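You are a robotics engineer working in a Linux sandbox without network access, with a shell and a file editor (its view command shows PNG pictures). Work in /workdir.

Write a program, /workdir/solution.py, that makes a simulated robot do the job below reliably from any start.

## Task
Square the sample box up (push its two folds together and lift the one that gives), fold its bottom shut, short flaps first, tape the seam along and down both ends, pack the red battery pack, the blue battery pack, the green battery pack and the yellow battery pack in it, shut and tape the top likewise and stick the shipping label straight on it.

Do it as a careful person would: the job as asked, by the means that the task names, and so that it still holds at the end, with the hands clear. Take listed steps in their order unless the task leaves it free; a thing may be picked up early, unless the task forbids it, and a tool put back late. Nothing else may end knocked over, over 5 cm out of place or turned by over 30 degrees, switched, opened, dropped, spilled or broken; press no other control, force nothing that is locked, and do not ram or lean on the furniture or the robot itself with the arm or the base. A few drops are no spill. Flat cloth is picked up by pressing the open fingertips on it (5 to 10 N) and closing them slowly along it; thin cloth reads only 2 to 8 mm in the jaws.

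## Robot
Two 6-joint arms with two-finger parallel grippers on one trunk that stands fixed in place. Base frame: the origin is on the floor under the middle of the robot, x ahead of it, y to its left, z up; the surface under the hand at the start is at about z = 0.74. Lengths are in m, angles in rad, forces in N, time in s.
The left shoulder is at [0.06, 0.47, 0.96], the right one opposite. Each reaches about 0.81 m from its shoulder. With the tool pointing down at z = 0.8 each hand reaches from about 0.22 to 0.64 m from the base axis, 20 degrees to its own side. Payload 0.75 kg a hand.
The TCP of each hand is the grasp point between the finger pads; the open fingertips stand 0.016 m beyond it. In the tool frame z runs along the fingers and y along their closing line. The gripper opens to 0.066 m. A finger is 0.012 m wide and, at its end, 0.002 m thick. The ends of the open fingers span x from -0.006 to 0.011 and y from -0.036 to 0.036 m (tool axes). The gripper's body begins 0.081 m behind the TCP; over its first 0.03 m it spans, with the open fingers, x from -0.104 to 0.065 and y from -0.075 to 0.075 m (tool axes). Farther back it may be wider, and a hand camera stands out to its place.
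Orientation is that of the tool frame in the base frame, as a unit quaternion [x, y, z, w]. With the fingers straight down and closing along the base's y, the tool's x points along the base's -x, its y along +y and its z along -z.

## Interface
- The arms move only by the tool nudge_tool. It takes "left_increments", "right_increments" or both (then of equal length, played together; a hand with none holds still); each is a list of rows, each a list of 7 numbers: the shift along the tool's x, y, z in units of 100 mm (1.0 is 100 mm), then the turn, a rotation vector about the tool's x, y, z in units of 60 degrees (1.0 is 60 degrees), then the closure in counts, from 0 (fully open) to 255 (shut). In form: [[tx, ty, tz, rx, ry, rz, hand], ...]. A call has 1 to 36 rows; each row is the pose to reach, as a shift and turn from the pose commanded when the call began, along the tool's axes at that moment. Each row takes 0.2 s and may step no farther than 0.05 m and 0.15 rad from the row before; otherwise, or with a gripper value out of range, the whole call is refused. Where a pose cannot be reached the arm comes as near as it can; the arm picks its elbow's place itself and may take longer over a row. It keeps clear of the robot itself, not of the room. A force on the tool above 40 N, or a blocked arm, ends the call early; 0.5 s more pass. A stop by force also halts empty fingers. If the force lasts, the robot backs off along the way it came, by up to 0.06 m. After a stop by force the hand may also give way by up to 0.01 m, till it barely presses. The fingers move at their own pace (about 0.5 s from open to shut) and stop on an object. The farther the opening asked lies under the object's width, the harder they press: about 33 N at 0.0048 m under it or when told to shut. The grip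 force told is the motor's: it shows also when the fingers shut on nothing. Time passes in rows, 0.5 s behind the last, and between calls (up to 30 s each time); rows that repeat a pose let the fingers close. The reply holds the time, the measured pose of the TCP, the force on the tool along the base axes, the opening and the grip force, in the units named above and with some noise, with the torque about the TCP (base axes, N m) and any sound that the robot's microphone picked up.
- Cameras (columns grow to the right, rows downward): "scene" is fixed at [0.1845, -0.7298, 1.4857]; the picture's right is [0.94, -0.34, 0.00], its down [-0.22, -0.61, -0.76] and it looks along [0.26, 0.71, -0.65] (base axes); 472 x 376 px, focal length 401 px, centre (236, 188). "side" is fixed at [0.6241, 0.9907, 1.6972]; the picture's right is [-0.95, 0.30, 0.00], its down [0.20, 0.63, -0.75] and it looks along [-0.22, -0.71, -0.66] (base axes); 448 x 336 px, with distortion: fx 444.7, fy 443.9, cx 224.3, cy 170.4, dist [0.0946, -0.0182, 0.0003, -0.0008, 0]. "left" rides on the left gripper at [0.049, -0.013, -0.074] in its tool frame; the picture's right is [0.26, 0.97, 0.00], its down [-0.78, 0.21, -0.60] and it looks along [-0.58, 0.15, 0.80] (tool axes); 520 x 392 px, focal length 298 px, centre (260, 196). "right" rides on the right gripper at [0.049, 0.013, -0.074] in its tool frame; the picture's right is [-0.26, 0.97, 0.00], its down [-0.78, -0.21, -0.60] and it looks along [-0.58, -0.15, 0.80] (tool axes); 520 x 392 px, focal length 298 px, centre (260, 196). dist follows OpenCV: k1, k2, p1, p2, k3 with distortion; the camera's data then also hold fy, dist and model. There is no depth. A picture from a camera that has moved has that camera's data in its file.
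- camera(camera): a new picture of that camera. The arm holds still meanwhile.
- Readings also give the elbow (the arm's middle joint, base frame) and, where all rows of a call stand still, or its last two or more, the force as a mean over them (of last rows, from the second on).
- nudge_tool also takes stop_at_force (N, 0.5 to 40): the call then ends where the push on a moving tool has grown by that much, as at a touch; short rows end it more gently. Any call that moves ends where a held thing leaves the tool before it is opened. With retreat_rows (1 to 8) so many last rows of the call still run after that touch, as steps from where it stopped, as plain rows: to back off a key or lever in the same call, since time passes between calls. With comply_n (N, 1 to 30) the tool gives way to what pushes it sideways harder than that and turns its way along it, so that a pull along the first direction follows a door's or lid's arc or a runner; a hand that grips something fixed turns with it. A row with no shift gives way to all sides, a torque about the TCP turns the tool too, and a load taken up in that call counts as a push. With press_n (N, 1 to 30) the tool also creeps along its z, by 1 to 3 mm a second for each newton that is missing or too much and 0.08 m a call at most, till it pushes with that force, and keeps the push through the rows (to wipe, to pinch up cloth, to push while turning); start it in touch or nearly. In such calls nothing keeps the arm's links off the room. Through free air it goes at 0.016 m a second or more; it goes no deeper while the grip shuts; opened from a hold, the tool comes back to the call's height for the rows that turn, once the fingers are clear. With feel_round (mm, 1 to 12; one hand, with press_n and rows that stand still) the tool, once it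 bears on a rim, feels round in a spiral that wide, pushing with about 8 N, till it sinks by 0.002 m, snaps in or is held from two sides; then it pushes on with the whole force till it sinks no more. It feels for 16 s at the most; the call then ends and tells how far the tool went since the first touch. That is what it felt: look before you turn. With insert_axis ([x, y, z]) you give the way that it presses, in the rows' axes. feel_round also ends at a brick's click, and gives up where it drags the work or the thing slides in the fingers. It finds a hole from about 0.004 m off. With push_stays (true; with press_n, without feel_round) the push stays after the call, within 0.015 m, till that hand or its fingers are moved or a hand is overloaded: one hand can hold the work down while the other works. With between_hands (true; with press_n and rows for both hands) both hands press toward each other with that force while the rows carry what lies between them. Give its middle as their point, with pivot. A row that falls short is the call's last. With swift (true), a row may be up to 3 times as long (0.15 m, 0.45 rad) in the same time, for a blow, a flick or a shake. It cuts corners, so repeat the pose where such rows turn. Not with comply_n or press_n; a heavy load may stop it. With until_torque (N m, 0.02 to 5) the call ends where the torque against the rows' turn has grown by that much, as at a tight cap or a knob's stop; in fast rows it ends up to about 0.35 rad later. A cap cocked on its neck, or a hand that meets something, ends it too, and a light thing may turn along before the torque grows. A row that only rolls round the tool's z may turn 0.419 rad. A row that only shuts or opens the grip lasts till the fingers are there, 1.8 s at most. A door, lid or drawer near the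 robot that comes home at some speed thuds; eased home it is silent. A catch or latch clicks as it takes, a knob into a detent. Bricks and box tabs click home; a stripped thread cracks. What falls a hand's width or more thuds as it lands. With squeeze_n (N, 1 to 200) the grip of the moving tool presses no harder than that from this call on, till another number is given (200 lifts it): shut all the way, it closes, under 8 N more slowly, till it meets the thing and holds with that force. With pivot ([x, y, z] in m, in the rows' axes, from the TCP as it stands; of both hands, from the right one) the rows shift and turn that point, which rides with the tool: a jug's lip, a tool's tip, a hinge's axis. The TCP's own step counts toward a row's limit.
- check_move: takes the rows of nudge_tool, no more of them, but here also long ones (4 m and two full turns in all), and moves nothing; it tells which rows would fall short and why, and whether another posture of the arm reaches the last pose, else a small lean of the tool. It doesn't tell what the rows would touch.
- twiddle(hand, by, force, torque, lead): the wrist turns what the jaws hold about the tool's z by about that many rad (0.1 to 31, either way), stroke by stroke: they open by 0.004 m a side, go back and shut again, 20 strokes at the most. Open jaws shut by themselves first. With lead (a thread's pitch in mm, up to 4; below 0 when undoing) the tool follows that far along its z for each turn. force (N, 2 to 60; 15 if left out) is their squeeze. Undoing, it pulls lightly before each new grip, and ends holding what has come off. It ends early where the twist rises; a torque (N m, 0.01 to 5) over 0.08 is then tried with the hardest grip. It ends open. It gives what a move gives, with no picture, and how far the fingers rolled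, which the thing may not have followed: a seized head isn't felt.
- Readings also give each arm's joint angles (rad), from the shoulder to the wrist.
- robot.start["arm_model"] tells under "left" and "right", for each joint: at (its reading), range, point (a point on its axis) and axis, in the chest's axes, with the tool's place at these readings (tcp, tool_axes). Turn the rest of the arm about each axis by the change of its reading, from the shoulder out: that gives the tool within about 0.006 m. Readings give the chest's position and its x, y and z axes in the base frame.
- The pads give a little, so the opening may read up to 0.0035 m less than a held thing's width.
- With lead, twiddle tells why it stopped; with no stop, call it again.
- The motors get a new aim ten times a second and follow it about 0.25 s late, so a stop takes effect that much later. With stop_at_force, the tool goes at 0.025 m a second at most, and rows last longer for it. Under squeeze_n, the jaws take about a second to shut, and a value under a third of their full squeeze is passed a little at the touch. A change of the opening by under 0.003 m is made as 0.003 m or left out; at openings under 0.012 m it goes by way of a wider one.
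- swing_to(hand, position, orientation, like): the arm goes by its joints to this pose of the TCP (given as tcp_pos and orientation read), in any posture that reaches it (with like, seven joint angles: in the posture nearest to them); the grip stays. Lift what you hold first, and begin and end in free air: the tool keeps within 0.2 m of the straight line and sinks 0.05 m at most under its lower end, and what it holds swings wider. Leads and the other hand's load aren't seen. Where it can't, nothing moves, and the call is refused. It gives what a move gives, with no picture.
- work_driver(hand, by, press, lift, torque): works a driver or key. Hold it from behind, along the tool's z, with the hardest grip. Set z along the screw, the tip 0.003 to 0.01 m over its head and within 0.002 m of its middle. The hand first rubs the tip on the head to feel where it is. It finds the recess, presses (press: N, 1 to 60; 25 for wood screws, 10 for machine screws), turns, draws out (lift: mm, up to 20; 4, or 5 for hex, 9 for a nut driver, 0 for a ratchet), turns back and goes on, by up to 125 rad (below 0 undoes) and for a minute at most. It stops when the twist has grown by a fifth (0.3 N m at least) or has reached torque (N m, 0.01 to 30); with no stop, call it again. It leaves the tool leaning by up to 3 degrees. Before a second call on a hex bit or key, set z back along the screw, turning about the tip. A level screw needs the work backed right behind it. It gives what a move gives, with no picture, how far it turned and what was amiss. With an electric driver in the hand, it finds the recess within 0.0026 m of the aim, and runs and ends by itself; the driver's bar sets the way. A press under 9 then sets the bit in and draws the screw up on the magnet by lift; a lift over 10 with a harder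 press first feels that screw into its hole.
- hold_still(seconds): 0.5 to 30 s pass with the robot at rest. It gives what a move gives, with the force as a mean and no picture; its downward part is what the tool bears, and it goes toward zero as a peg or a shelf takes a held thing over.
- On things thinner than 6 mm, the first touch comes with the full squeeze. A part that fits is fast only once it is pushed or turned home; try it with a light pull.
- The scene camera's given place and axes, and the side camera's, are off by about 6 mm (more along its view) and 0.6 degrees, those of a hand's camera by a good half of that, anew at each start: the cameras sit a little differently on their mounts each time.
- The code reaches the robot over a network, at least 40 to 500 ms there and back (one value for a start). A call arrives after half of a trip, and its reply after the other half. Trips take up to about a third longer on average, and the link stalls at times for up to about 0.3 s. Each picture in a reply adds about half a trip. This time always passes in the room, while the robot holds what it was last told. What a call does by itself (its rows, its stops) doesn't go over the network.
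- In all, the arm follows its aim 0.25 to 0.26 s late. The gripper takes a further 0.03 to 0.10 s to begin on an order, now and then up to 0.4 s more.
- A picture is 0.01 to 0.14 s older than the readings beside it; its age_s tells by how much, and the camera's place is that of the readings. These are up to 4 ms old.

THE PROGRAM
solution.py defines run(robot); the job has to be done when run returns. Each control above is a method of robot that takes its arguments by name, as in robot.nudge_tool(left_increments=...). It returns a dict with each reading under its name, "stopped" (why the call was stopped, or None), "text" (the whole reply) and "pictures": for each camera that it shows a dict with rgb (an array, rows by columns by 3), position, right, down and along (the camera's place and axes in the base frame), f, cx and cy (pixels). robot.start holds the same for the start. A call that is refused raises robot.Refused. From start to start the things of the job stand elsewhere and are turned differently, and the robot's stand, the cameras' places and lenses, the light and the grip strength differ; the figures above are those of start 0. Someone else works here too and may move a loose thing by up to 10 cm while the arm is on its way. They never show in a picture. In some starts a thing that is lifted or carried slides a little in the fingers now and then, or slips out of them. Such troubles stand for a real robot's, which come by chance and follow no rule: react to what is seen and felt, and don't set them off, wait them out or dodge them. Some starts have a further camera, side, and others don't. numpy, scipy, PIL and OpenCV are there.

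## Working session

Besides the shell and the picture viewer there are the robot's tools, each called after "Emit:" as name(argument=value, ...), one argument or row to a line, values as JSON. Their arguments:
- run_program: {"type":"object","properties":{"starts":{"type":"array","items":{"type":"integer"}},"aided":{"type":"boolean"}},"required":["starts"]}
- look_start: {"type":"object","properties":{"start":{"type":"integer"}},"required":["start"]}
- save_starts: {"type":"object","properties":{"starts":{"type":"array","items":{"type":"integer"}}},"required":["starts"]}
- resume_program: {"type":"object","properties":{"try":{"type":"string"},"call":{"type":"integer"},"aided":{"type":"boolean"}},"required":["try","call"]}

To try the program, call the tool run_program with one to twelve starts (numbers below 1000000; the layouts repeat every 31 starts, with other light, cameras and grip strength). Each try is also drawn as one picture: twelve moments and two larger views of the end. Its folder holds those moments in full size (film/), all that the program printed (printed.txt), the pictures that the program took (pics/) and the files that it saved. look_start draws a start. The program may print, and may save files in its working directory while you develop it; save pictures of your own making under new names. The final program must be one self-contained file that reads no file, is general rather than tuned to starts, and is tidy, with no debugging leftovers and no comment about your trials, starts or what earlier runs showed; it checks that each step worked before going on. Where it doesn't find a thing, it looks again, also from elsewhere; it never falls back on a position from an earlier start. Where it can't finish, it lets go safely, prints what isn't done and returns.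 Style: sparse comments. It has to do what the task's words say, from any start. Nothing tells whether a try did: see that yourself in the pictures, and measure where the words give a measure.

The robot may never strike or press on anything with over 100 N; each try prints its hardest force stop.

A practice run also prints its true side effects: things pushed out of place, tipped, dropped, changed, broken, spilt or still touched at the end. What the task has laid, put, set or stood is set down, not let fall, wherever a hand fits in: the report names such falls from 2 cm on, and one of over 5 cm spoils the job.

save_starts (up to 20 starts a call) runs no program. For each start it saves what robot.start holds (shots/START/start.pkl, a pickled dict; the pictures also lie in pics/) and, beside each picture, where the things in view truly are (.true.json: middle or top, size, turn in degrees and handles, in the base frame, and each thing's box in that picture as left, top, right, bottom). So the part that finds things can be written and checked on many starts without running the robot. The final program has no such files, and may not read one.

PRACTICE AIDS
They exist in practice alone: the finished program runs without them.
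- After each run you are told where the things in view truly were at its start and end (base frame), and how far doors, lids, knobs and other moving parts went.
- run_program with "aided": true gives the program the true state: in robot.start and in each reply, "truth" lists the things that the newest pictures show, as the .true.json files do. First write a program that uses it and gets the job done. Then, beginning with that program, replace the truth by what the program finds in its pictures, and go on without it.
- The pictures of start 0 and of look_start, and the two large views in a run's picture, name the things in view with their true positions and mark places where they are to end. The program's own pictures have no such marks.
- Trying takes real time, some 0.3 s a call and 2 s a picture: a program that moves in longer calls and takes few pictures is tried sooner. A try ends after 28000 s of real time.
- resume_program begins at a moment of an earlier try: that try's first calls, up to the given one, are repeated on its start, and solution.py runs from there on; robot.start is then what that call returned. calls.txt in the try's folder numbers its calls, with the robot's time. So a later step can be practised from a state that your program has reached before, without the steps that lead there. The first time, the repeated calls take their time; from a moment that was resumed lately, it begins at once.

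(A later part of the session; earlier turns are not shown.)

```bash
cd /workdir; sed -n 830,1223p p/e_job.py; cat p/z_run.py p/x2.py
```

```text
        def press(h, angle):
            T, way = self.on_long_flap(h, angle, False, np.interp(angle, [-60, 0], [35, 20]))
            return T, way * 4 * np.clip(-angle / 50, 0, 1)

        def inside(h, z):
            return shift(press(h, 0)[0], Z * z - SIDE[h] * self.rim()[2] * 0.012)

        self.both({h: [[inside(h, 0.05), inside(h, 0), press(h, -85)[0]]] for h in HANDS}, (SHUT, SHUT))
        self.expect(long=-40)
        rig.settle(*HANDS, near=0.002)
        rig.follow({h: [inside(h, 0)] + [press(h, angle) for angle in np.linspace(0, -85, 9)] for h in HANDS},
                   step=0.008, rest=1)
        rig.follow({h: [press(h, -60)[0], press(h, -38)[0], up(press(h, -25)[0], 0.07)] for h in HANDS}, step=0.012)
        self.find_box()
        if self.flaps()[:2].max() > -25:
            raise Trouble('the long flaps are not spread')

    # ------------------------------------------------------------ tape

    def find_gun(self):
        """It is laid flat if need be. Its home goes along with it if someone else has moved it."""
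        before = self.at('gun')
        for count in range(10):
            x = self.bench.at['gun'][:4]
            guesses = [(Gun(), x)] + [(TiltedGun(), np.r_[x, 0, 0])] * self.gun_handled
            tilted = self.bench.find('gun', *guesses, hands=['right'] * (1 + (count > 0)))
            if self.gun_off(x[:3])[0] < 0.05:
                if not tilted:
                    break
                if count:
                    self.right_gun()
        else:
            raise Trouble('the tape gun does not lie flat')
        if not self.gun_handled:
            self.gun_home = (before if self.gun_home is None else self.gun_home) + self.at('gun') - before
        self.gun_handled = False

    def right_gun(self):
        """Off what it leans on, from its edge on to its plate, or from its hub on to its edge."""
        G, (_, _, yaw, _, roll, _) = self.bench.place('gun'), self.bench.at['gun']
        if np.cos(roll) > 0.7:
            self.slide_gun(self.gun_home)
        elif np.cos(roll) > -0.7:
            x, y, z = apply(G, Gun.ROLL)
            self.lay_down('gun', Gun(), flat(x, y, yaw + np.pi * (roll < 0)), 0.026, z - TABLE + 0.026, (55, 38), OPEN)
        else:
            x, y, z = apply(G, Gun.HANDLE[0][:3, 3] + 0.012 * X)
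            self.lay_down('gun', Gun(), flat(x, y, yaw + np.pi), 0.08, z - TABLE - 0.017, (85, 72), 50, (0, 15, -20, -40))

    def gun_off(self, x):
        return gap(flat(*x), flat(*self.at('gun')))

    @staticmethod
    def gun_way(x, H):
        """Tool poses that lift the gun from x and roll it upright, low over the table."""
        G, aside = flat(*x), Y * np.clip(-0.42 - x[1], 0, 0.15)
        return [shift(G @ about(HeldGun.PINCH, turn(X, share * np.pi / 2)), Z * z + aside * share) @ inv(H)
                for z, share in ((0, 0), (0.02, 0), (0.035, 0.15), (0.05, 0.3), (0.08, 0.65), (0.11, 1))]

    def handy(self, x, limit):
        """The nearest place, turned from x by up to the limit, from which the wrist can roll the gun upright."""
        arm = self.rig.arm['right']
        for angle in rad(np.arange(0, limit + 1, 3)):
            turned = plan(flat(*x) @ about(HeldGun.PINCH, turn(Z, angle)))
            way = self.gun_way(turned, HeldGun.GRIPPED)
            for q in arm.postures(way[0]):
                Q = arm.track(q, way)
                if Q is not None and q[3] > 0 and q[4] > 0.2 and arm.margin(Q) > 0.15:
                    return turned, q
        return None, None

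    def slide_gun(self, goal):
        """By its handle, the way that keeps clearest of other things. If that is too far off, it is dragged nearer."""
        if goal is None:
            raise Trouble('the tape gun is out of reach')
        bench, G, here = self.bench, self.bench.place('gun'), self.at('gun')
        change = np.r_[(goal - here)[:2], wrap(goal[2] - here[2])]
        ways = [[here + change * share, here + change] for share in product((0.5, 0.1, 0.9), repeat=3)]
        holds = [(G @ tip(HeldGun.PINCH + [along, 0, 0.005], lean(X, tilt), k * Y), abs(tilt) / 20 - 20 * along)
                 for along, tilt, k in product((-0.015, -0.05), (0, 12, 25, 40, -12), (1, -1)) if tilt >= 0 or along < -0.03]
        if np.abs(change).max() > 0.15:
            ways.sort(key=lambda way: bench.crowding('gun', swept(dots((0.15, 0.05), 0.03), [here, *way])))
        self.gun_handled = True
        x = self.slide('gun', holds, ways[0], 50)
        if x is not None:
            bench.note('gun', Gun(), np.r_[x, 0])
        else:
            nearer = here + 0.12 * unit([0.4 - here[0], -0.38 - here[1], 0])
            self.drag('gun', [nearer], apply(G, Gun.ROLL + 0.026 * Z), (-30, 30, -60, 60, 90))

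    def take_gun(self):
        rig, h = self.rig, 'right'
        for _ in range(6):
            self.find_gun()
            x, q = self.handy(self.at('gun'), 9)
            if q is None or self.gun_off(self.gun_home)[0] > 0.05:
                self.slide_gun(self.handy(self.gun_home, 60)[0])
                continue
            way = self.gun_way(x, HeldGun.GRIPPED)
            over, near = (shift(way[0], Z * z - 0.03 * way[0][:3, 2]) for z in (0.085, 0.04))
            if self.approach('gun', (h, [over, near]), rig.arm[h].nearest(rig.arm[h].postures(over), q)):
                break
        else:
            raise Trouble('the tape gun is not where it was seen')
        rig.jaws(h, 50)
        rig.follow({h: way[0]}, step=0.008)
        rig.settle(h)
        self.gun_handled, self.gun_rest = True, q
        self.bench.note('gun', Gun(), np.r_[x, 0])
        rig.jaws(h, SHUT)
        if not 0.016 < rig.width[h] < 0.028:
            rig.jaws(h, 50)
            raise Trouble('the tape gun is not in the fingers')
        self.hold_gun(HeldGun.GRIPPED)
        rig.blocks['gun'] = []
        rig.follow({h: way[1:]}, step=0.01)
        self.gun_rest = rig.goal[h]

    def hold_gun(self, H):
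        arm, self.gun = self.rig.arm['right'], H
        arm.carry(np.c_[apply(H, Gun.BALLS[:, :3]), Gun.BALLS[:, 3]], 4.0, apply(H, [0.02, 0, 0.025]))
        arm.point = apply(H, Gun.ROLLER)

    def measure_gun(self, least):
        """Takes note if it has slid in the fingers by more than the least. Tells whether it is still well held."""
        view, model = self.rig.shoot('right')[0], HeldGun(self.gun)
        view.place = self.rig.arm['right'].eye
        x = model.measure(view)
        self.hold_gun(model.place(x * (np.linalg.norm(x[:3]) > least)))
        return self.rig.width['right'] > 0.016 and np.linalg.norm(apply(self.gun - model.GRIPPED, model.PINCH)) < 0.012

    def return_gun(self):
        rig, h = self.rig, 'right'
        arm, over = rig.arm[h], self.gun_way(self.at('gun'), self.gun)[-1]
        if rig.width[h] > 0.012 and gap(rig.aim(h), over)[0] > 0.2:
            rig.go(h, arm.nearest(arm.postures(over), self.gun_rest), step=0.025)
        if rig.width[h] > 0.012:
            with suppress(Trouble):  # it may touch down early
                self.measure_gun(0.007)
                way = self.gun_way(self.at('gun'), self.gun)
                rig.follow({h: way[-2:0:-1]}, step=0.01)
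                rig.settle(h)
                rig.follow({h: way[0]}, step=0.004, rest=1)
        self.bench.note('gun', Gun(), np.r_[apply(rig.now(h), self.gun[:3, 3])[:2], self.at('gun')[2], 0])
        self.gun, arm.point = None, TIP
        arm.carry()
        rig.jaws(h, 50)
        rig.follow({h: shift(rig.aim(h), 0.085 * Z - 0.03 * rig.aim(h)[:3, 2])})

    def stow_gun(self):
        for _ in range(4):
            self.find_gun()
            if (self.gun_off(self.gun_home) < [0.03, rad(20)]).all():
                return
            self.slide_gun(self.gun_home)
        raise Trouble('the tape gun is not back in its place')

    def sealed(self):
        _, a, b = self.rim()
        return self.taped('left', -a, lean(a, 38)) and self.taped('right', a, lean(b - 0.6 * a, 58))

    def shut_box(self):
        return StiffCarton('upright', np.degrees(self.bench.model['box'].other_end)), np.r_[self.bench.at['box'][:5], [np.pi / 2] * 4]

    def tape(self):
        """The box has no berth any more once a strip lies on it."""
        if self.berth is not None and (gap(flat(*self.at('box')), flat(*self.berth)) > [0.022, 0.09]).any():
            self.slide_box(self.berth)
        if self.berth is not None or not self.sealed():
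            self.lay_strip()
            self.find_box()
            if not self.sealed():
                raise Trouble('the tape does not hold the seam and both ends')
        self.bench.note('box', *self.shut_box())

    def lay_strip(self):
        """Up the far end, along the seam while the left hand holds the flaps, and down the near end."""
        rig, h, radius, force = self.rig, 'right', 0.012, 6
        top, a, b = self.rim()
        top, W = top + Z * Carton.BOARD / 2, HALF_LENGTH + radius

        def roll(d, z, pitch, along=0.0, down=0.0):
            R = turn(b, rad(pitch)) @ np.column_stack([a, Z, -b])
            return pose(top + a * d + Z * z - R @ Gun.ROLLER, R) @ inv(self.gun), a * along - Z * down

        def run(*stations, step=0.004, rest=0, pressing=None):
            rig.follow({h: [roll(*station) for station in stations]}, step=step, swing=0.06, rest=rest)
            if pressing is None:
                rig.settle(h, tries=2, near=0.0015)
            else:
                rig.steer(h, pressing)

        def astride(z):
            return tip(top - a * 0.015 + Z * z, lean(a, 40), b, [-0.003, 0, 0.016])

        def beside(k, y, z):
            return tip(top + b * y + Z * z, lean(-b, 40), k * a)

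        rig.park('left')
        self.take_gun()
        start = shift(roll(0.13, 0.06, 60)[0], -b * 0.15)
        postures = [q for q in rig.arm[h].postures(start) if q[4] > 0]
        if not postures:
            raise Trouble('the seam is out of reach')
        rig.go(h, postures[0], step=0.025)
        if not self.measure_gun(0):
            raise Trouble('the tape gun has slid in the fingers')
        for checked in (False, True):
            rig.enter('left', [[astride(0.07), astride(0)]], OPEN, skip=['box'])
            if checked or self.confirm_box(['left']):
                break
        rig.settle('left', near=0.002)
        self.expected = [self.shut_box()]
        rig.follow({'left': [astride(0.045), (astride(0.015), -6 * Z)]}, step=0.008)
        rig.steer('left', Z)
        rig.follow({'left': [(astride(0), -10 * Z), (astride(0), -15 * Z)]}, step=0.006)
        run((0.14, 0.055, 68), (W + 0.01, 0.025, 74), step=0.02)
        if not self.measure_gun(0.007):
            raise Trouble('the tape gun has slid in the fingers')
        run((W + 0.008, -0.01, 78), (W + 0.007, -0.036, 82), step=0.008)
        run((W, -0.036, 82), (W, -0.036, 82, -force), rest=2, pressing=a)
        for z, pitch in ((-0.022, 81), (-0.008, 78)):
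            run((W, z, pitch, -force, -1), step=0.003, pressing=a)
        run((W, -0.006, 78), (W, radius + 0.002, 75))
        run((W - 0.017, radius + 0.003, 75))
        run((W - 0.017, radius, 75), (W - 0.017, radius, 75, 0, force), rest=1, pressing=Z)
        self.berth = None
        for d in (0.085, 0.055):
            run((d, radius, 75, -1, force), step=0.005, pressing=Z)
        rig.follow({'left': [astride(0.005), shift(astride(0.04), -a * 0.02)]}, step=0.01)
        k, q, _ = rig.choose('left', [[beside(k, 0.09, 0.04), beside(k, 0.056, 0)] for k in (1, -1)], skip=['box', h])
        k = (1, -1)[k]
        rig.sweep('left', q, grip=OPEN)
        rig.follow({'left': beside(k, 0.056, 0.02)})
        rig.settle('left', tries=1, near=0.002)
        rig.follow({'left': [beside(k, 0.056, 0.002), (beside(k, 0.056, 0.002), -12 * Z)]}, step=0.006)
        for d, pitch in ((0.02, 70), (-0.02, 63), (-0.055, 55), (-0.085, 45), (-0.108, 35)):
            run((d, radius, pitch, -1, force), step=0.006, pressing=Z)
        run((-0.11, radius, 35), (-W - 0.003, radius, 35), (-W - 0.003, -0.008, 35))
        run((-W, -0.008, 35), (-W, -0.008, 35, force), rest=1, pressing=a)
        for z in (-0.026, -0.045):
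            run((-W, z, 35, force, 1), pressing=a)
        rig.follow({h: [roll(-W, -0.045, 35), roll(-W - 0.008, -0.041, 35), roll(-W - 0.012, 0.085, 35)]}, step=0.01)
        rig.follow({'left': [beside(k, 0.056, 0.01), beside(k, 0.17, 0.1)]})
        self.return_gun()

    def taped(self, h, end, way):
        """Whether the strip, deeper in colour than the card, lies down this end and, clear of glare, on the seam beyond."""
        top, _, b = self.rim()
        corner = top + end * HALF_LENGTH + Z * Carton.BOARD / 2
        view = self.rig.look(h, corner, way, 0.24)
        tone = np.log(cv2.GaussianBlur(view.rgb, (0, 0), 1) + np.float32(6))

        def depth(line, *offsets):
            points = np.vstack([line + b * y for y in offsets])
            values = sample(tone[..., 0] - tone[..., 2], view.project(points))[view.shows(points)]
            return np.median(values) if len(values) > 4 else np.nan

        def covered(along, near, far):
            line = corner - np.outer(np.linspace(near, far, 9), along)
            card = depth(line, -0.06, -0.045, 0.045, 0.06)
            return [not depth(line, y, y * 1.6) < card + 0.15 for y in (-0.007, 0.007)]

        return all(covered(end, 0.1, 0.16) + covered(end, 0.16, 0.21)) and any(covered(Z, 0.014, 0.028))

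    # ------------------------------------------------------------ label

    def label_paths(self):
        """Ways to take the label, more steeply if the box is near, and to lay it on the box."""
        L, options = self.bench.place('label'), []
        middle = flat(*self.at('box'), self.rim()[0][2] + Carton.BOARD / 2) @ pose(0.02 * X)
        pitches, spins = ((65, 55, 45, 35), [0]) if L[2, 0] < 0.3 else ((50, 40, 30, 20), [1, -1])
        for h, k, pitch, yaw, spin in product(HANDS, (1, -1), pitches, (0, 12, 24), spins):
            way = turn(Z, rad(SIDE[h] * yaw * (1 if spin else -1))) @ X
            top = middle @ pose(np.clip(0.015 * SIDE[h] - middle[1, 3], -0.03, 0.03) * Y)

            def held(d, z, pitch):
                return tip([Label.PINCH + d, 0, z], lean(way, pitch), k * Z)

            if not spin:
                A = L @ held(0, 0, pitch)
                draw = [up(shift(A, -0.053 * A[:3, 2]), 0.04), shift(A, -0.033 * A[:3, 2]), A]
                draw += [L @ held(-d, z + t * (65 - pitch) / 1000, pitch + t * (63 - pitch))
                         for d, z, t in ((0.015, 0.01, 0.15), (0.04, 0.03, 0.5), (0.08, 0.05, 0.85), (0.12, 0.11, 1))]
            else:  # by its upper end, and turned round
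                A = L @ FLIP @ held(0, 0, pitch)
                draw = [shift(A, -0.06 * A[:3, 2] - 0.015 * X), shift(A, -0.033 * A[:3, 2]), A]
                draw += [shift(A, z * Z - d * X) @ pose([0, 0, 0], turn(Z, spin * np.pi * t))
                         for d, z, t in ((0.005, 0.03, 0), (0.05, 0.09, 0), (0.1, 0.115, 0.5), (0.14, 0.115, 1))]
            lay = [top @ held(d, z, 63) for d, z in ((0.017, 0.1), (0.017, 0.063), (0.009, 0.043), (0.003, 0.02), (0, 0.007))]
            away = [top @ held(*station) for station in ((-0.019, 0.008, 60), (-0.026, 0.018, 54), (-0.032, 0.06, 50))]
            room = min((outside(block, apply(T, Arm.BODY[:, :3])) - Arm.BODY[:, 3]).min()
                       for T in draw for block in self.rig.blocks['box'])
            options.append((h, draw + lay + away, (65 - pitch) / 15 + yaw / 12 + 200 * max(0, 0.018 - room), top))
        return options

    def stick_label(self):
        """A label that has left the fingers early is taken again, or rubbed down if it lies on the box."""
        if self.label_goal is not None and self.find_label():
            self.rub_label(*self.over_label(self.bench.place('label'), HANDS))
        else:
            self.lay_label()
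        if not self.find_label():
            raise Trouble('the label is not on the box')
        if abs(wrap(self.at('label')[2] - self.at('box')[2], np.pi / 2)) > rad(10):
            print('the label is not straight')

    def find_label(self):
        """Tells whether it is on the box."""
        x = self.bench.at['label']
        guesses = [(self.bench.model['label'], x)]
        if self.label_goal is not None:
            guesses += [(Label(), self.label_home), (LeaningLabel(self.label_home), np.r_[self.label_home, 1]),
                        (Label(self.label_goal[2, 3] - TABLE), np.r_[plan(self.label_goal), 0])]
        self.bench.find('label', *guesses, hands=[self.nearer(x[:3] * [1, 1, 0])])
        return np.hypot(*(self.at('label') - self.at('box'))[:2]) < 0.11

    def take_label(self):
        """Gives the hand, and its ways to lay the label and to leave it."""
        rig, bench = self.rig, self.bench
        for _ in range(3):
            self.find_label()
            option, q = self.easiest(self.label_paths(), ['label', 'feeder'])
            if not option:
                raise Trouble('the label is out of reach')
            if self.approach('label', option, q):
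                break
        else:
            raise Trouble('the label is not where it was seen')
        h, path, _, goal = option
        rig.jaws(h, 150)
        for share in (0.25, 0.45, 0.7, 1):
            rig.follow({h: blend(path[1], path[2], share)}, step=0.004)
            rig.settle(h, tries=2, near=0.0025)
        rig.jaws(h, SHUT)
        if self.label_goal is None:
            self.label_home, rig.blocks['feeder'] = bench.at['label'], rig.blocks['label'][1:]
        self.label_goal = goal
        rig.follow({h: path[3:8]}, step=0.008)
        bench.note('label', Label(goal[2, 3] - TABLE), np.r_[plan(goal), 0])
        rig.settle(h)
        return h, path[8:12], path[12:]

    def lay_label(self):
        rig, (h, lay, away) = self.rig, self.take_label()
        rig.follow({h: lay}, step=0.005)
        rig.settle(h, tries=1)
        other, dab = self.over_label(self.label_goal, [OTHER[h]])
        self.press_label(other, dab, 0.04, 0)
        self.press_label(other, dab, 0.004, 0, stay=True)
        rig.jaws(h, 215)
        rig.follow({h: away}, step=0.005)
        rig.follow({other: [dab(0.004, 0, 0), dab(0.004, 0, 0.012), dab(0.035, 0, 0.02)]})
        rig.park(h)
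        self.rub_label(other, dab)

    def over_label(self, L, hands):
        """Brings shut fingers over the label at L; gives the hand, and its pose for a place on the label."""
        def dab(h, k, slant, d, y, z):
            return L @ tip([d, y, z], lean(-SIDE[h] * Y, slant), k * X)

        options = [(way[0], [dab(*way, 0.035, 0, 0.06)] + [dab(*way, *p, 0) for p in RUBBED], way[2] / 30, way)
                   for way in product(hands, (1, -1), (15, 30, 45))]
        option, q = self.easiest(options, ['box', 'label'])
        if not option:
            raise Trouble('the label is out of reach')
        self.rig.go(option[0], q, SHUT)
        return option[0], partial(dab, *option[3])

    def press_label(self, h, dab, d, y, stay=False):
        self.rig.follow({h: [dab(d, y, 0.012), dab(d, y, 0), (dab(d, y, 0), -7 * Z)]}, step=0.008, rest=1)
        if not stay:
            self.rig.follow({h: [dab(d, y, 0), dab(d, y, 0.012)]})

    def rub_label(self, h, dab):
        for d, y in RUBBED:
            self.press_label(h, dab, d, y)
        self.rig.follow({h: dab(0.035, 0, 0.07)})
        self.rig.park(h)

    def steps(self):
        def closing(end):
            return [('fold the short %s flaps' % end, self.fold_short_flaps),
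                    *[('turn the box for taping', self.slide_box, TAPE_STATION)] * (end == 'bottom'),
                    ('fold the long %s flaps' % end, self.fold_long_flaps), ('tape the ' + end, self.tape),
                    ('put the tape gun back', self.stow_gun)]

        return [('find the things', self.bench.survey), ('clear the place for the box', self.tidy, self.in_the_way),
                ('bring the box to its place', self.bring_box), ('fetch the far packs', self.tidy, self.far_off),
                ('square the box up', self.square), ('stand the box bottom up', self.stand_up), *closing('bottom'),
                ('turn the box over', self.turn_over), ('place the box for packing', lambda: self.slide_box(self.station())),
                ('spread the top flaps', self.spread_long_flaps),
                *[('pack the %s battery pack' % name, self.pack, name) for name in PACKS], *closing('top'),
                ('stick the label on', self.stick_label)]


def run(robot):
    job = Job(robot)
    steps, undone = job.steps(), []
    for k, (text, action, *args) in enumerate(steps):
        try:
            job.attempt(action, *args)
        except Trouble:
            undone.append(text)
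            if action != job.stow_gun:
                undone += [step[0] for step in steps[k + 1:]]
                break
    job.recover()
    print('not done: ' + '; '.join(undone) if undone else 'done')


def main(robot):
    spy=Spy(robot); job=Job(spy); CFG['cams']=list(robot.start['pictures']); spy.rig=rig=job.rig; b=job.bench
    b.survey(); after_survey(job,spy); rig.blocks['flat']=rig.blocks['box']
    b.note('box',StiffCarton('upright',90),np.r_[job.station(),0,0,[np.pi/2]*4]); checkpoint(job,spy,22)
    for n in PACKS: rig.blocks[n]=[]
    print('== label')
    for k in range(3):
        try: h,lay,away=job.take_label(); break
        except Trouble as t: print('trouble:',t); job.recover()
    else: return
    rig.blocks['box']=[]
    for k in range(2):
        v=rig.look(OTHER[h],apply(job.label_goal,[0,0,0.08]),None,0.24); T=inv(job.label_goal)@spy.gauge
        t=[t for t in spy.truth if t['name']=='shipping label'][-1]
        FINDS.append(dict(n=spy.n,name='inhand',views=[packv([v])],goal=job.label_goal,tool=rig.now(h),true=t,gauge=spy.gauge))
        print('DONE',h,'label at',(apply(T,t['centre'])*1000).round(),'yaw %.0f'%np.degrees(wrap(rad(t['yaw']+90)+plan(T)[2],np.pi)),t['n'],spy.n)
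        rig.wait(6)
```

```bash
cd /workdir; for s in 162 170 134 166 128 171 175 182 185; do echo "--- $s"; tail -n 6 runs/069_start$s/out.txt | cut -c1-200; done; cat lg.py | head -40
```

```text
--- 162
  yellow share 0.84 at 467.0 118.3 -9.3 0.3 | err 0.3 0.6 -0.0 0.3
== label
  [73] label k=0 looks=1 share 1.00 at 615.0 29.0 20.1 1.0 | err -0.2 0.0 0.3 0.8
  [83] near label True share 0.96 moved -1.1 -1.2 -0.2 0.1
DONE right label at [235.  40. -20.] yaw 17 100 100
DONE right label at [235.  40. -20.] yaw 17 104 104
--- 170
  yellow share 0.83 at 494.3 121.2 5.8 0.1 | err 0.2 0.0 -0.1 0.1
== label
  [73] label k=0 looks=1 share 1.00 at 617.1 90.7 11.0 1.3 | err -1.0 0.7 0.1 1.0
  [82] near label True share 0.90 moved -0.4 -0.6 0.0 -0.1
DONE left label at [238.  66. -20.] yaw 10 103 103
DONE left label at [238.  66. -20.] yaw 10 107 107
--- 134
  yellow share 0.80 at 410.4 43.6 4.6 0.0 | err -0.2 0.3 -0.3 0.0
== label
  [73] label k=0 looks=1 share 1.00 at 594.1 -55.6 13.2 1.2 | err -1.3 -1.8 0.3 0.9
  [84] near label True share 0.91 moved -0.1 0.3 0.1 -0.2
DONE right label at [209. -47. -20.] yaw 11 103 103
DONE right label at [209. -47. -20.] yaw 11 107 107
--- 166
  yellow share 0.78 at 569.5 -13.7 52.0 -0.0 | err 0.0 0.1 -0.2 -0.0
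== label
  [73] label k=0 looks=1 share 1.00 at 558.5 129.7 20.6 1.5 | err -1.4 0.6 0.4 1.3
  [83] near label True share 0.98 moved -0.5 -0.5 -0.2 -0.0
DONE left label at [180. 108. -20.] yaw 18 99 99
DONE left label at [180. 108. -20.] yaw 18 103 103
--- 128
   [93] ['take_label:2301', 'jaws:394'] stopped in row 1 (left hand): the force on the tool passed its limit at 40 N (the readings are from after the stop); the commanded pose is now the measured one
trouble: stopped in row 1 (left hand): the force on the tool passed its limit at 40 N (the readings are from after the stop); the commanded pose is now the measured one Trouble['take_label:2301', 'jaw
  [103] label k=0 looks=1 share 1.00 at 618.8 54.2 2.4 1.0 | err -0.5 -0.0 -0.3 0.8
  [114] near label True share 0.98 moved -1.0 0.1 -0.0 0.0
DONE left label at [238.  31. -20.] yaw 1 133 133
DONE left label at [238.  31. -20.] yaw 1 137 137
--- 171
  yellow share 0.87 at 474.7 114.6 8.9 0.2 | err 0.1 0.1 0.3 0.2
== label
  [73] label k=0 looks=1 share 1.00 at 591.4 72.6 1.0 1.5 | err -0.6 -0.1 0.4 1.2
  [84] near label True share 0.94 moved -0.8 -0.6 -0.1 -0.0
DONE left label at [ 8.  2. 73.] yaw -3 99 99
DONE left label at [ 8.  1. 72.] yaw -3 103 103
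--- 175
  yellow share 0.82 at 461.4 121.1 -21.0 0.1 | err 0.0 0.7 -0.4 0.1
== label
  [73] label k=0 looks=1 share 1.00 at 620.4 105.4 -5.1 1.6 | err -1.1 -0.3 -0.6 1.3
  [84] near label True share 0.86 moved -2.1 2.1 -0.8 -0.2
DONE left label at [ 7.  1. 75.] yaw 0 98 98
DONE left label at [ 7. -0. 75.] yaw 0 102 102
--- 182
  yellow share 0.88 at 526.3 168.7 3.5 0.2 | err 0.1 0.1 0.0 0.2
== label
  [73] label k=0 looks=1 share 1.00 at 659.6 112.8 -0.6 1.0 | err -1.2 0.5 -0.0 0.8
  [82] near label True share 0.81 moved -4.0 0.5 -0.4 -0.1
DONE left label at [ 6. -3. 72.] yaw -1 97 97
DONE left label at [ 6. -4. 72.] yaw -1 101 101
--- 185
  yellow share 0.74 at 477.6 277.7 26.8 0.3 | err 0.2 0.3 0.3 0.3
== label
  [73] label k=0 looks=1 share 1.00 at 679.8 263.1 1.1 1.5 | err -0.9 -0.1 -0.4 1.3
  [84] near label True share 0.92 moved -3.1 0.7 0.2 -0.2
DONE left label at [ 7. -2. 71.] yaw -0 100 100
DONE left label at [ 7. -2. 72.] yaw -0 104 104
exec(open('lglib.py').read())
show(sys.argv[1],int(sys.argv[2]),int(sys.argv[3]),sys.argv[4:] or HANDS)
```

```bash
cd /workdir; python3 lg.py 069_start162 78 100 | cut -c1-220; sed -n 280,335p p/c_see.py
```

```text
78 take_label:2292,approach:1433 | r at [557 6 838] miss [-2 -3 -5] rot [-1 1 0] push [0 0 0] F [-4 -4 1] w 66.0  
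79 take_label:2292,approach:1436 | r at [561 7 841] miss [2 -1 -2] rot [0 0 0] push [0 0 0] F [-2 -2 1] w 66.0  
80 take_label:2292,approach:1436 | r at [562 8 842] miss [2 -1 -1] rot [0 0 0] push [0 0 0] F [-1 0 0] w 66.0  
81 take_label:2292,approach:1436 | r at [562 7 841] miss [2 -2 -1] rot [0 0 0] push [0 0 0] F [0 -1 0] w 66.0  
82 take_label:2292,approach:1437 | r at [561 7 841] miss [2 -2 -2] rot [0 0 0] push [0 0 0] F [0 -1 -1] w 66.0  
84 take_label:2297,jaws:394 | r at [562 8 841] miss [3 -1 -2] rot [0 0 0] push [0 0 0] F [3 2 0] w 27.0  
85 take_label:2299,follow:358 | r at [564 9 838] miss [-1 -1 2] rot [0 0 0] push [0 0 0] F [-4 -5 -1] w 27.0  
86 take_label:2299,follow:358 | r at [566 12 832] miss [-2 1 2] rot [0 0 0] push [0 0 0] F [-4 -5 0] w 27.0  
87 take_label:2300,settle:379 | r at [566 12 830] miss [-1 1 0] rot [0 0 0] push [0 0 0] F [-4 -4 0] w 27.0  
88 take_label:2299,follow:358 | r at [571 14 824] miss [-1 1 0] rot [0 0 0] push [0 0 0] F [-4 -5 0] w 27.0  
89 take_label:2299,follow:358 | r at [573 16 822] miss [-4 1 6] rot [0 1 0] push [0 0 0] F [-16 -14 9] w 28.3  
90 take_label:2300,settle:379 | r at [574 16 822] miss [-4 1 6] rot [-1 0 0] push [0 0 0] F [-23 -22 14] w 29.0  
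91 take_label:2300,settle:379 | r at [575 18 822] miss [-3 3 6] rot [0 0 0] push [0 0 0] F [-22 -17 21] w 29.4  
92 take_label:2301,jaws:394 | r at [579 24 815] miss [1 9 -1] rot [1 -1 1] push [0 0 0] F [-2 -1 3] w 0.0  
93 take_label:2305,follow:358 | r at [383 -20 923] miss [20 -4 -11] rot [-1 1 6] push [0 0 0] F [-1 -2 0] w 0.0  
94 take_label:2305,follow:358 | r at [362 -17 920] miss [0 -1 -15] rot [-1 1 2] push [0 0 0] F [-2 -3 -1] w 0.0  
95 take_label:2307,settle:379 | r at [362 -17 928] miss [0 -1 -7] rot [0 0 0] push [0 0 0] F [0 -2 0] w 0.0  
96 take_label:2307,settle:379 | r at [362 -16 932] miss [0 0 -3] rot [0 0 0] push [0 0 0] F [-1 -2 -1] w 0.0  
97 take_label:2307,settle:379 | r at [362 -15 934] miss [0 0 -1] rot [0 0 0] push [0 0 0] F [-1 -1 0] w 0.0  
98 look:2473,look:514 | l at [350 64 1031] miss [-1 -1 10] rot [-1 -1 0] push [0 0 0] F [-2 2 -2] w 66.0  
99 look:2473,look:515 | l at [350 64 1031] miss [-1 -2 10] rot [-1 -1 0] push [0 0 0] F [-2 2 -2] w 66.0  


class PackOnEdge(Slab):
    def __init__(self, colour):
        super().__init__(colour, (0.108, Pack.THICK, 0.051), 0.051)


class Label(Slab):
    """The label on its feeder, with its near end overhanging."""
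    PINCH = -0.04
    twist, enough, play = rad(50), 0.68, 0.014

    def __init__(self, height=0.075):
        super().__init__('white', (0.114, 0.076, 0.0005), height)

    def likeness(self, views, x):
        """A larger sheet is white beyond its edges, too."""
        around = dots(self.half + 0.008, 0.008)
        white = shaded(views, 'white', apply(self.place(x), around[(np.abs(around) > self.half + 0.007).any(1)]))
        return super().likeness(views, x) * np.interp(white.sum() / (len(white) + 1), [0.25, 0.45], [1, 0])

    def bulk(self, x):
        return self.blocks(x) + [(flat(*x[:3]) @ pose([0.026, 0, 0.0375]), (0.059, 0.06, 0.0375))]


class LeaningLabel(Label):
    """The label tipped over the near edge of its feeder. Further parameter: its slope."""
    spread = np.array([0.01, 0.01, 0.1, 0.01, 0.15])
    bulk = Solid.bulk

    def __init__(self, on_feeder):
        super().__init__()
        self.edge = flat(*on_feeder[:3], TABLE + self.height) @ pose(-0.033 * X)

    def place(self, x):
        return super().place(x) @ pose([0, 0, 0], turn(Y, -x[4]))

    def fit(self, views, x, span):
        guesses = [(self.edge @ pose([0, 0, 0], turn(Y, -slope)) @ pose(-d * X), slope)
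                   for slope, d in product(rad([30, 42, 54, 66, 78]), (0.005, 0.015, 0.025))]
        fits = [self.refine(views, np.r_[plan(T), T[2, 3] - self.edge[2, 3], slope]) for T, slope in guesses]
        return max(((x, score * (x[4] > 0.35)) for x, score in fits), key=lambda fit: fit[1])


class Carton(Solid):
    """The box on its side, on its end or upright. Further parameters: the skew, and the angles of the flaps at one
    end, inward from straight: the long ones at +y and -y, the short ones at +x and -x."""
    LONG, WIDE, BOARD, FLAP = 0.11, 0.075, 0.0036, 0.075
    RIM, LOW_RIM = 0.0455, 0.0418
    spread = np.array([0.01, 0.01, 0.1, 0.001, 0.03, 0.1, 0.1, 0.1, 0.1])
    enough, glimpse = 0.3, 0.22

    def __init__(self, stance, other_end=0):
        self.stance, self.other_end = stance, rad(other_end)

    def place(self, x):
```

```bash
cd /workdir; cat lglib.py | head -50; grep -n "def tip" -A8 p/a_kin.py p/b_rig.py; grep -n "^TIP" p/*.py; grep -n "def lean" -A6 p/a_kin.py
```

```text
exec(open('off.py').read())
class U(pickle.Unpickler):
    def persistent_load(self,name): return globals()[name]
def ld(run,f='log.pkl'): return U(open('/workdir/runs/%s/%s'%(run,f),'rb')).load()
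def job_at(run,k): return ld(run,'ck%02d.pkl'%k)[0]
def unpack(p):
    png,f,mid,place,free=p; rgb=cv2.imdecode(png,1); v=View(dict(rgb=rgb,f=f,cx=mid[0]+.5,cy=mid[1]+.5),place); v.free=np.unpackbits(free)[:rgb.shape[0]*rgb.shape[1]].reshape(rgb.shape[:2]).astype(np.float32); return v
def show(run,a,b,hands=HANDS,pt=TIP):
    L,F=ld(run); rig=(job_at(run,int(sorted(glob.glob('runs/%s/ck*'%run))[-1][-6:-4])) if glob.glob('runs/%s/ck*'%run) else job_at(os.environ['CK'],9)).rig
    for e in L:
        if a<=e['n']<=b and e['call']!='camera':
            rig.take(e['reply']); s='%d %s'%(e['n'],','.join(w for w in e['where'][:2]))
            for h in hands:
                if h+'_increments' in e['args']:
                    A=rig.arm[h].tool(e['goal'][h]); N=rig.now(h); p=apply(N,pt)
                    s+=' | %s at %s miss %s rot %s push %s F %s w %.1f'%(h[0],(p*1000).round().astype(int),((p-apply(A,pt))*1000).round().astype(int),np.degrees(rotvec(N[:3,:3]@A[:3,:3].T)).round().astype(int),e['push'][h].round().astype(int),rig.force(h).round().astype(int),rig.width[h]*1000)
            if '|' in s: print(s.replace('  ',' ').replace('  ',' ').replace('[ ','['),e['reply']['stopped'] or '',' '.join('%s %.0f'%(t['name'][11:],t['now']) for t in e['reply'].get('truth') or [] if t['name'] in WATCH))
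WATCH=['sample box right wall']
def overlay(f,xs,scale=1.5,model=None):
    ims=[]
    for p in f['views'][-1][:4]:
        v=unpack(p); im=None; m=model or f['guesses'][f['k'] if isinstance(f['k'],int) else 0][0]
        for x,c in zip(xs,((0,255,0),(255,0,255),(0,255,255))):
            P,_=m.lines(x); im=draw(v,P[m.visible(x,P,v)],scale,c,im)
        ims.append(im)
    return ims
def getf(run,n): return [f for f in ld(run)[1] if f['n']==n][-1]
def tru(f): return np.where(np.isnan(f['true']),f['x'],f['true'])
p/a_kin.py:81:def tip(p, z, y, at=TIP):
p/a_kin.py-82-    """The tool pose that puts the fingertips at p."""
p/a_kin.py-83-    R = frame(z, y)
p/a_kin.py-84-    return pose(np.asarray(p) - R @ at, R)
p/a_kin.py-85-
p/a_kin.py-86-
p/a_kin.py-87-def lean(way, degrees):
p/a_kin.py-88-    return unit(way) * np.sin(rad(degrees)) - Z * np.cos(rad(degrees))
p/a_kin.py-89-
p/a_kin.py:18:TIP = np.array([0.003, 0, 0.016])
87:def lean(way, degrees):
88-    return unit(way) * np.sin(rad(degrees)) - Z * np.cos(rad(degrees))
89-
90-
91-def flat(x, y, yaw, z=TABLE):
92-    return pose([x, y, z], turn(Z, yaw))
93-
```

```bash
cd /workdir; sed -n 1,264p p/b_rig.py
```

```text
class Rig:
    """Both arms, commanded in calibrated base coordinates, with a force that the fingertips are to exert."""

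    def __init__(self, robot):
        self.robot = robot
        self.arm = {h: Arm(h) for h in HANDS}
        self.q, self.width = {}, {}
        self.take(robot.start)
        self.sent, self.goal, self.trim, self.heading, self.push = {}, {}, {}, {}, {}
        self.grip = {h: OPEN for h in HANDS}
        self.blocks = {'platform': [(pose([0, 0, 0.44]), [0.185, 0.6, 0.405])],
                       'back row': [(pose([0.98, 0, 0.74]), [0.3, 1.0, 0.09]), (pose([1.03, 0, 0.74]), [0.3, 1.0, 0.3])]}
        self.lens = {}
        for h, arm in self.arm.items():
            self.lens[h] = arm.eye = inv(arm.fk(self.q[h])) @ camera_pose(robot.start['pictures'][h])
        self.floor = 0.86
        self.random = np.random.default_rng(0)
        self.adrift = set()
        for h in HANDS:
            self.restart(h, self.q[h])

    def restart(self, h, q):
        self.sent[h] = self.goal[h] = q
        self.trim[h], self.heading[h], self.push[h] = np.zeros(6), np.zeros(6), np.zeros(3)

    def take(self, reply):
        self.last = reply
        for h, arm in self.arm.items():
            rough = np.delete(reply[h + '_joint angles'], 2)
            T = pose(reply[h + '_tcp_pos'], Rot.from_quat(reply[h + '_orientation']).as_matrix())
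            q = arm.nearest(arm.ik(T), rough)
            self.q[h] = q if q is not None and np.abs(q - rough).max() < 0.01 else rough
            self.width[h] = reply[h + '_width']

    def now(self, h):
        return self.arm[h].tool(self.q[h])

    def aim(self, h):
        return self.arm[h].tool(self.goal[h])

    def miss(self, h):
        point = self.arm[h].point
        return apply(self.now(h), point) - apply(self.aim(h), point)

    def force(self, h):
        return np.array(self.last[h + '_wrist_force'])

    def commands(self, h, track, pushes):
        """The postures to command so that the soft joints follow the track."""
        out = [self.sent[h]]
        for q, push in zip(track, pushes):
            self.heading[h] = np.clip(self.heading[h] + (q - self.goal[h]) / 0.006, -1, 1)
            self.goal[h], self.push[h] = q, push
            out.append(q + self.trim[h] + self.arm[h].lead(q, self.heading[h], push))
        return np.array(out)

    def play(self, tracks, grips=None, pushes=None):
        """Runs joint tracks of equal length."""
        self.grip.update(grips or {})
        commands = {h: self.commands(h, track, pushes[h] if pushes else [self.push[h]] * len(track))
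                    for h, track in tracks.items()}
        sizes = np.max([[gap(self.arm[h].fk(a), self.arm[h].fk(b)) / [0.046, 0.14] for a, b in zip(Q, Q[1:])]
                        for h, Q in commands.items()], (0, 2))
        times = [(k, (i + 1) / n) for k, n in enumerate(sizes.astype(int) + 1) for i in range(n)]
        for first in range(0, len(times), 36):
            rows = {}
            for h, Q in commands.items():
                back, rows[h] = inv(self.arm[h].fk(self.sent[h])), []
                for k, t in times[first:first + 36]:
                    self.sent[h] = Q[k] * (1 - t) + Q[k + 1] * t
                    D = back @ self.arm[h].fk(self.sent[h])
                    rows[h].append(np.r_[D[:3, 3] * 10, rotvec(D[:3, :3]) * 3 / np.pi, self.grip[h]].tolist())
            self.call('nudge_tool', tracks, **{h + '_increments': rows[h] for h in rows})

    def call(self, control, hands, **arguments):
        """After a call that ends early, the commanded pose is known only roughly until the arm has swung."""
        try:
            self.take(getattr(self.robot, control)(**arguments))
            if self.last['stopped']:
                raise Trouble(self.last['stopped'])
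            if 'out of reach' in self.last['text']:
                raise FellShort('a pose was out of reach')
        except (Trouble, self.robot.Refused) as cause:
            for h in hands:
                self.restart(h, self.q[h])
                self.adrift.add(h)
            raise cause if isinstance(cause, Trouble) else Trouble(str(cause))

    def follow(self, paths, step=0.02, swing=0.08, rest=0):
        """Moves in straight lines through stations, each a pose or a (pose, force); both hands keep in step."""
        legs = {h: [(self.aim(h), self.push[h])] + [S if isinstance(S, tuple) else (S, np.zeros(3))
                                                    for S in (P if isinstance(P, list) else [P])]
                for h, P in paths.items()}
        poses, pushes = {h: [] for h in legs}, {h: [] for h in legs}
        for k in range(1, len(next(iter(legs.values())))):
            sizes = [(*gap(P[k - 1][0], P[k][0]), np.linalg.norm(P[k][1] - P[k - 1][1])) for P in legs.values()]
            n = max(1, int(np.ceil((np.array(sizes) / [step, swing, 3.0]).max() - 1e-6)))
            for (h, P), t in product(legs.items(), np.arange(1, n + 1) / n):
                poses[h].append(blend(P[k - 1][0], P[k][0], t))
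                pushes[h].append(P[k - 1][1] * (1 - t) + P[k][1] * t)
        tracks = {h: self.arm[h].track(self.goal[h], P + P[-1:] * rest) for h, P in poses.items()}
        for h, track in tracks.items():
            if track is None:
                raise Trouble('the %s hand cannot reach %s' % (h, poses[h][-1][:3, 3].round(2)))
        self.play(tracks, None, {h: F + F[-1:] * rest for h, F in pushes.items()})

    def sweep(self, h, *postures, grip=None, step=0.035):
        """Moves along straight lines in joint space."""
        arm, track = self.arm[h], [self.goal[h]]
        for q in postures:
            fine = np.linspace(track[-1], q, 9)
            sizes = [gap(arm.fk(a), arm.fk(b)) / [step, step * 3.3] for a, b in zip(fine, fine[1:])]
            n = max(1, int(np.ceil(8 * max(np.max(sizes), np.abs(fine[1] - fine[0]).max() / 0.16))))
            track += list(np.linspace(track[-1], q, n + 1)[1:])
        self.trim[h], self.push[h] = self.trim[h] * 0.5, np.zeros(3)
        self.play({h: track[1:]}, None if grip is None else {h: grip})

    def settle(self, *hands, tries=3, near=0.0012):
        """Trims the command until the readings agree with the goal."""
        for _ in range(tries):
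            off = [h for h in hands if (gap(self.now(h), self.aim(h)) > [near, near * 10]).any()]
            if not off:
                break
            for h in off:
                self.trim[h] = np.clip(self.trim[h] + 0.8 * (self.goal[h] - self.q[h]), -0.06, 0.06)
            self.play({h: [self.goal[h]] for h in off})

    def steer(self, h, free):
        """Trims away the error of the working point, except along the way in which it presses."""
        arm, e = self.arm[h], -self.miss(h)
        w = rotvec(self.aim(h)[:3, :3] @ self.now(h)[:3, :3].T)
        q = self.goal[h] + arm.offsets
        J = np.vstack([arm.levers(q, arm.point).T, 0.15 * arm.joints(q)[1].T])
        step = np.linalg.solve(J.T @ J + 1e-4 * np.eye(6), J.T @ np.r_[e - free * (e @ free), w * 0.15])
        self.trim[h] = np.clip(self.trim[h] + 0.7 * step, -0.06, 0.06)

    def wait(self, seconds):
        self.take(self.robot.hold_still(seconds=float(seconds)))

    def jaws(self, h, count):
        self.play({h: [self.goal[h]] * 2}, {h: count})

    def room(self, h, Q, floor=None, fingers=True, skip=()):
        """The least distance from things and from the other arm, for each posture."""
        centres, radii = self.arm[h].balls(Q, self.width[h], fingers)
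        d = centres[..., 2] - (self.floor if floor is None else floor)
        for name, blocks in self.blocks.items():
            for block in blocks * (name not in skip):
                d = np.minimum(d, outside(block, centres))
        if OTHER[h] not in skip:
            others, sizes = self.arm[OTHER[h]].balls(self.goal[OTHER[h]], self.width[OTHER[h]])
            d = np.minimum(d, (np.linalg.norm(centres[:, :, None] - others[0], axis=-1) - sizes).min(-1) - 0.005)
        return np.minimum((d - radii).min(1), self.arm[h].own_room(Q))

    def route(self, h, q):
        """A clear way: straight in the joints, in a low arch with a load, else the shortest through random postures."""
        arm, start = self.arm[h], self.goal[h]
        ends = self.room(h, [start, q])

        def clear(way):
            Q = np.vstack([np.linspace(a, b, int(np.abs(b - a).max() / 0.04) + 2) for a, b in zip(way, way[1:])])
            need = np.min([end - 0.002 + 0.06 * np.abs(Q - e).max(1) for end, e in zip(ends, (start, q))], 0)
            return (self.room(h, Q) >= np.minimum(need, 0.025)).all()

        def between(t, spread):
            noise = self.random.normal(size=6) * [0.5, 0.5, 0.5, 1, 1, 0.7] - [0.4, 0.5, 0, 0, 0, 0]
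            return np.clip(start + (q - start) * t + noise * spread, arm.LOW + 0.05, arm.HIGH - 0.05)

        def arch(rise, t):
            middle = start + (q - start) * t
            a, m, b = (apply(arm.tool(e), TIP) for e in (start, middle, q))
            return arm.moved(middle, a + (b - a) * t + Z * rise * np.sin(np.pi * t) - m)

        if clear([start, q]):
            return [q]
        for rise in np.arange(0, 0.2, 0.025) if arm.weight else []:
            way = [start, *[arch(rise, t) for t in np.arange(1, 6) / 6], q]
            if arm.margin(np.array(way)) > 0.03 and clear(way):
                return way[1:]
        for spread in (0.3, 0.6, 1.0, 1.5):
            ways = [[start, between(self.random.random(), spread), q] for _ in range(120)]
            ways += [[start, between(0.1, spread), between(0.9, spread), q] for _ in range(240)]
            for way in sorted(ways, key=lambda w: np.linalg.norm(np.diff(w, axis=0), axis=1).sum()):
                if self.room(h, way[1:-1]).min() > 0.015 and clear(way):
                    return way[1:]
        raise Trouble('there is no clear way for the %s hand' % h)

    def go(self, h, q, grip=None, step=0.035):
        """Moves through free air, by swinging the joints where the wrist does not follow."""
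        with suppress(FellShort):
            self.sweep(h, *self.route(h, q), grip=grip, step=step)
        if np.abs(self.q[h] - q).max() > 0.3:
            self.restart(h, self.q[h])
            self.adrift.add(h)
        if h in self.adrift:
            for via in self.route(h, q):
                T = self.arm[h].fk(via)
                self.call('swing_to', [h], hand=h, position=T[:3, 3].tolist(), like=np.insert(via, 2, 0).tolist(),
                          orientation=Rot.from_matrix(T[:3, :3]).as_quat().tolist())
                self.restart(h, via)
            self.adrift.remove(h)

    def choose(self, h, paths, costs=None, skip=()):
        """Of several paths, each starting in free air: the index of the easiest, its first posture and its cost."""
        arm, fixed, found = self.arm[h], {'platform', 'back row'}, []
        for k, path in enumerate(paths):
            path = path[:1] + [blend(A, B, t) for A, B in zip(path, path[1:])
                               for t in np.linspace(0, 1, 2 + int(max(gap(A, B) / [0.09, 0.5])))[1:]]
            for q in arm.postures(path[0]):
                Q = arm.track(q, path)
                if Q is None or arm.margin(Q) < 0.025 or np.abs(np.diff(Q[:, 3], prepend=q[3])).max() > 1.2:
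                    continue
                air = self.room(h, Q[0], skip=[name for name in skip if name in HANDS])[0]
                loose = min(self.room(h, Q, 0, False, {*skip, *fixed}).min(),
                            self.room(h, Q, 0, True, {*self.blocks} - {'label'} | {*skip, *HANDS}).min())
                room = min(air, self.room(h, Q, TABLE + 0.01, False, {*self.blocks} - fixed | {*HANDS}).min()), loose
                cost = np.abs(q - self.goal[h]) @ [0.2, 0.2, 0.2, 0.3, 0.2, 0.15] + 0.3 * np.abs(Q[:, 3]).max()
                cost += 10 * max(0, 0.25 - arm.margin(Q)) + 5 * max(0, 0.35 - np.abs(Q[:, 4]).min())
                cost += 200 * sum(max(0, 0.012 - d) for d in room) + 0.3 * np.abs(np.diff(Q[:, 3], prepend=q[3])).max()
                if min(room) > -0.004:
                    found.append((k, q, cost + (0 if costs is None else costs[k])))
        if not found:
            raise Trouble('the %s hand cannot get to its work' % h)
        return min(found, key=lambda e: e[2])

    def enter(self, h, paths, grip=None, costs=None, skip=()):
        k, q, _ = self.choose(h, paths, costs, skip)
        self.go(h, q, grip)
        return k

    def park(self, h):
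        self.go(h, np.array([0.35, -0.35, 1.75, 0, 1.65, 0.35]), OPEN)

    def shoot(self, h):
        """A picture with the fingers and the other arm masked out, and the posture that it was taken in."""
        arm, other = self.arm[h], OTHER[h]
        self.play({h: [self.goal[h]] * 3})
        picture = self.robot.camera(camera=h)['pictures'][h]
        q = arm.nearest(arm.ik(camera_pose(picture) @ inv(self.lens[h])), self.q[h])
        q = self.q[h] if q is None or np.abs(q - self.q[h]).max() > 0.05 else q
        view = View(picture, arm.tool(q) @ arm.eye)
        if self.grip[h] == OPEN:
            view.free *= arm.free
        centres, radii = self.arm[other].balls(self.q[other], self.width[other])
        depths = apply(inv(view.place), centres[0])[:, 2]
        for uv, radius, depth in zip(view.project(centres[0]), radii, depths):
            if depth > 0.05:
                cv2.circle(view.free, tuple(map(int, uv)), int((radius + 0.01) / depth * view.f), 0, -1)
        return view, q

    def look(self, h, target, way=None, far=0.28):
        """A view of the target from a place that is easy to reach, if possible along the given way."""
        arm, paths, costs = self.arm[h], [], []
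        sight, headings = arm.eye[:3, :3] @ unit([0, -0.15, 1]), np.arange(18) * np.pi / 9
        turns = [turn(Z, a) @ frame(lean(X, pitch), Y) for a, pitch in product(headings, (-20, -5, 10))]
        if way is not None and way[2] > -0.6:
            turns = [frame(way, turn(way, a) @ Z) @ frame(sight, Y).T for a in headings]
        for R, more in product(turns, (0, 0.06)):
            paths.append([pose(target - R @ (sight * (far + more) + arm.eye[:3, 3]), R)])
            costs.append(3 * more + (-0.6 * R[2, 0] if way is None else 3 * np.linalg.norm(R @ sight - way)))
        self.enter(h, paths, OPEN, costs)
        return self.shoot(h)[0]
```

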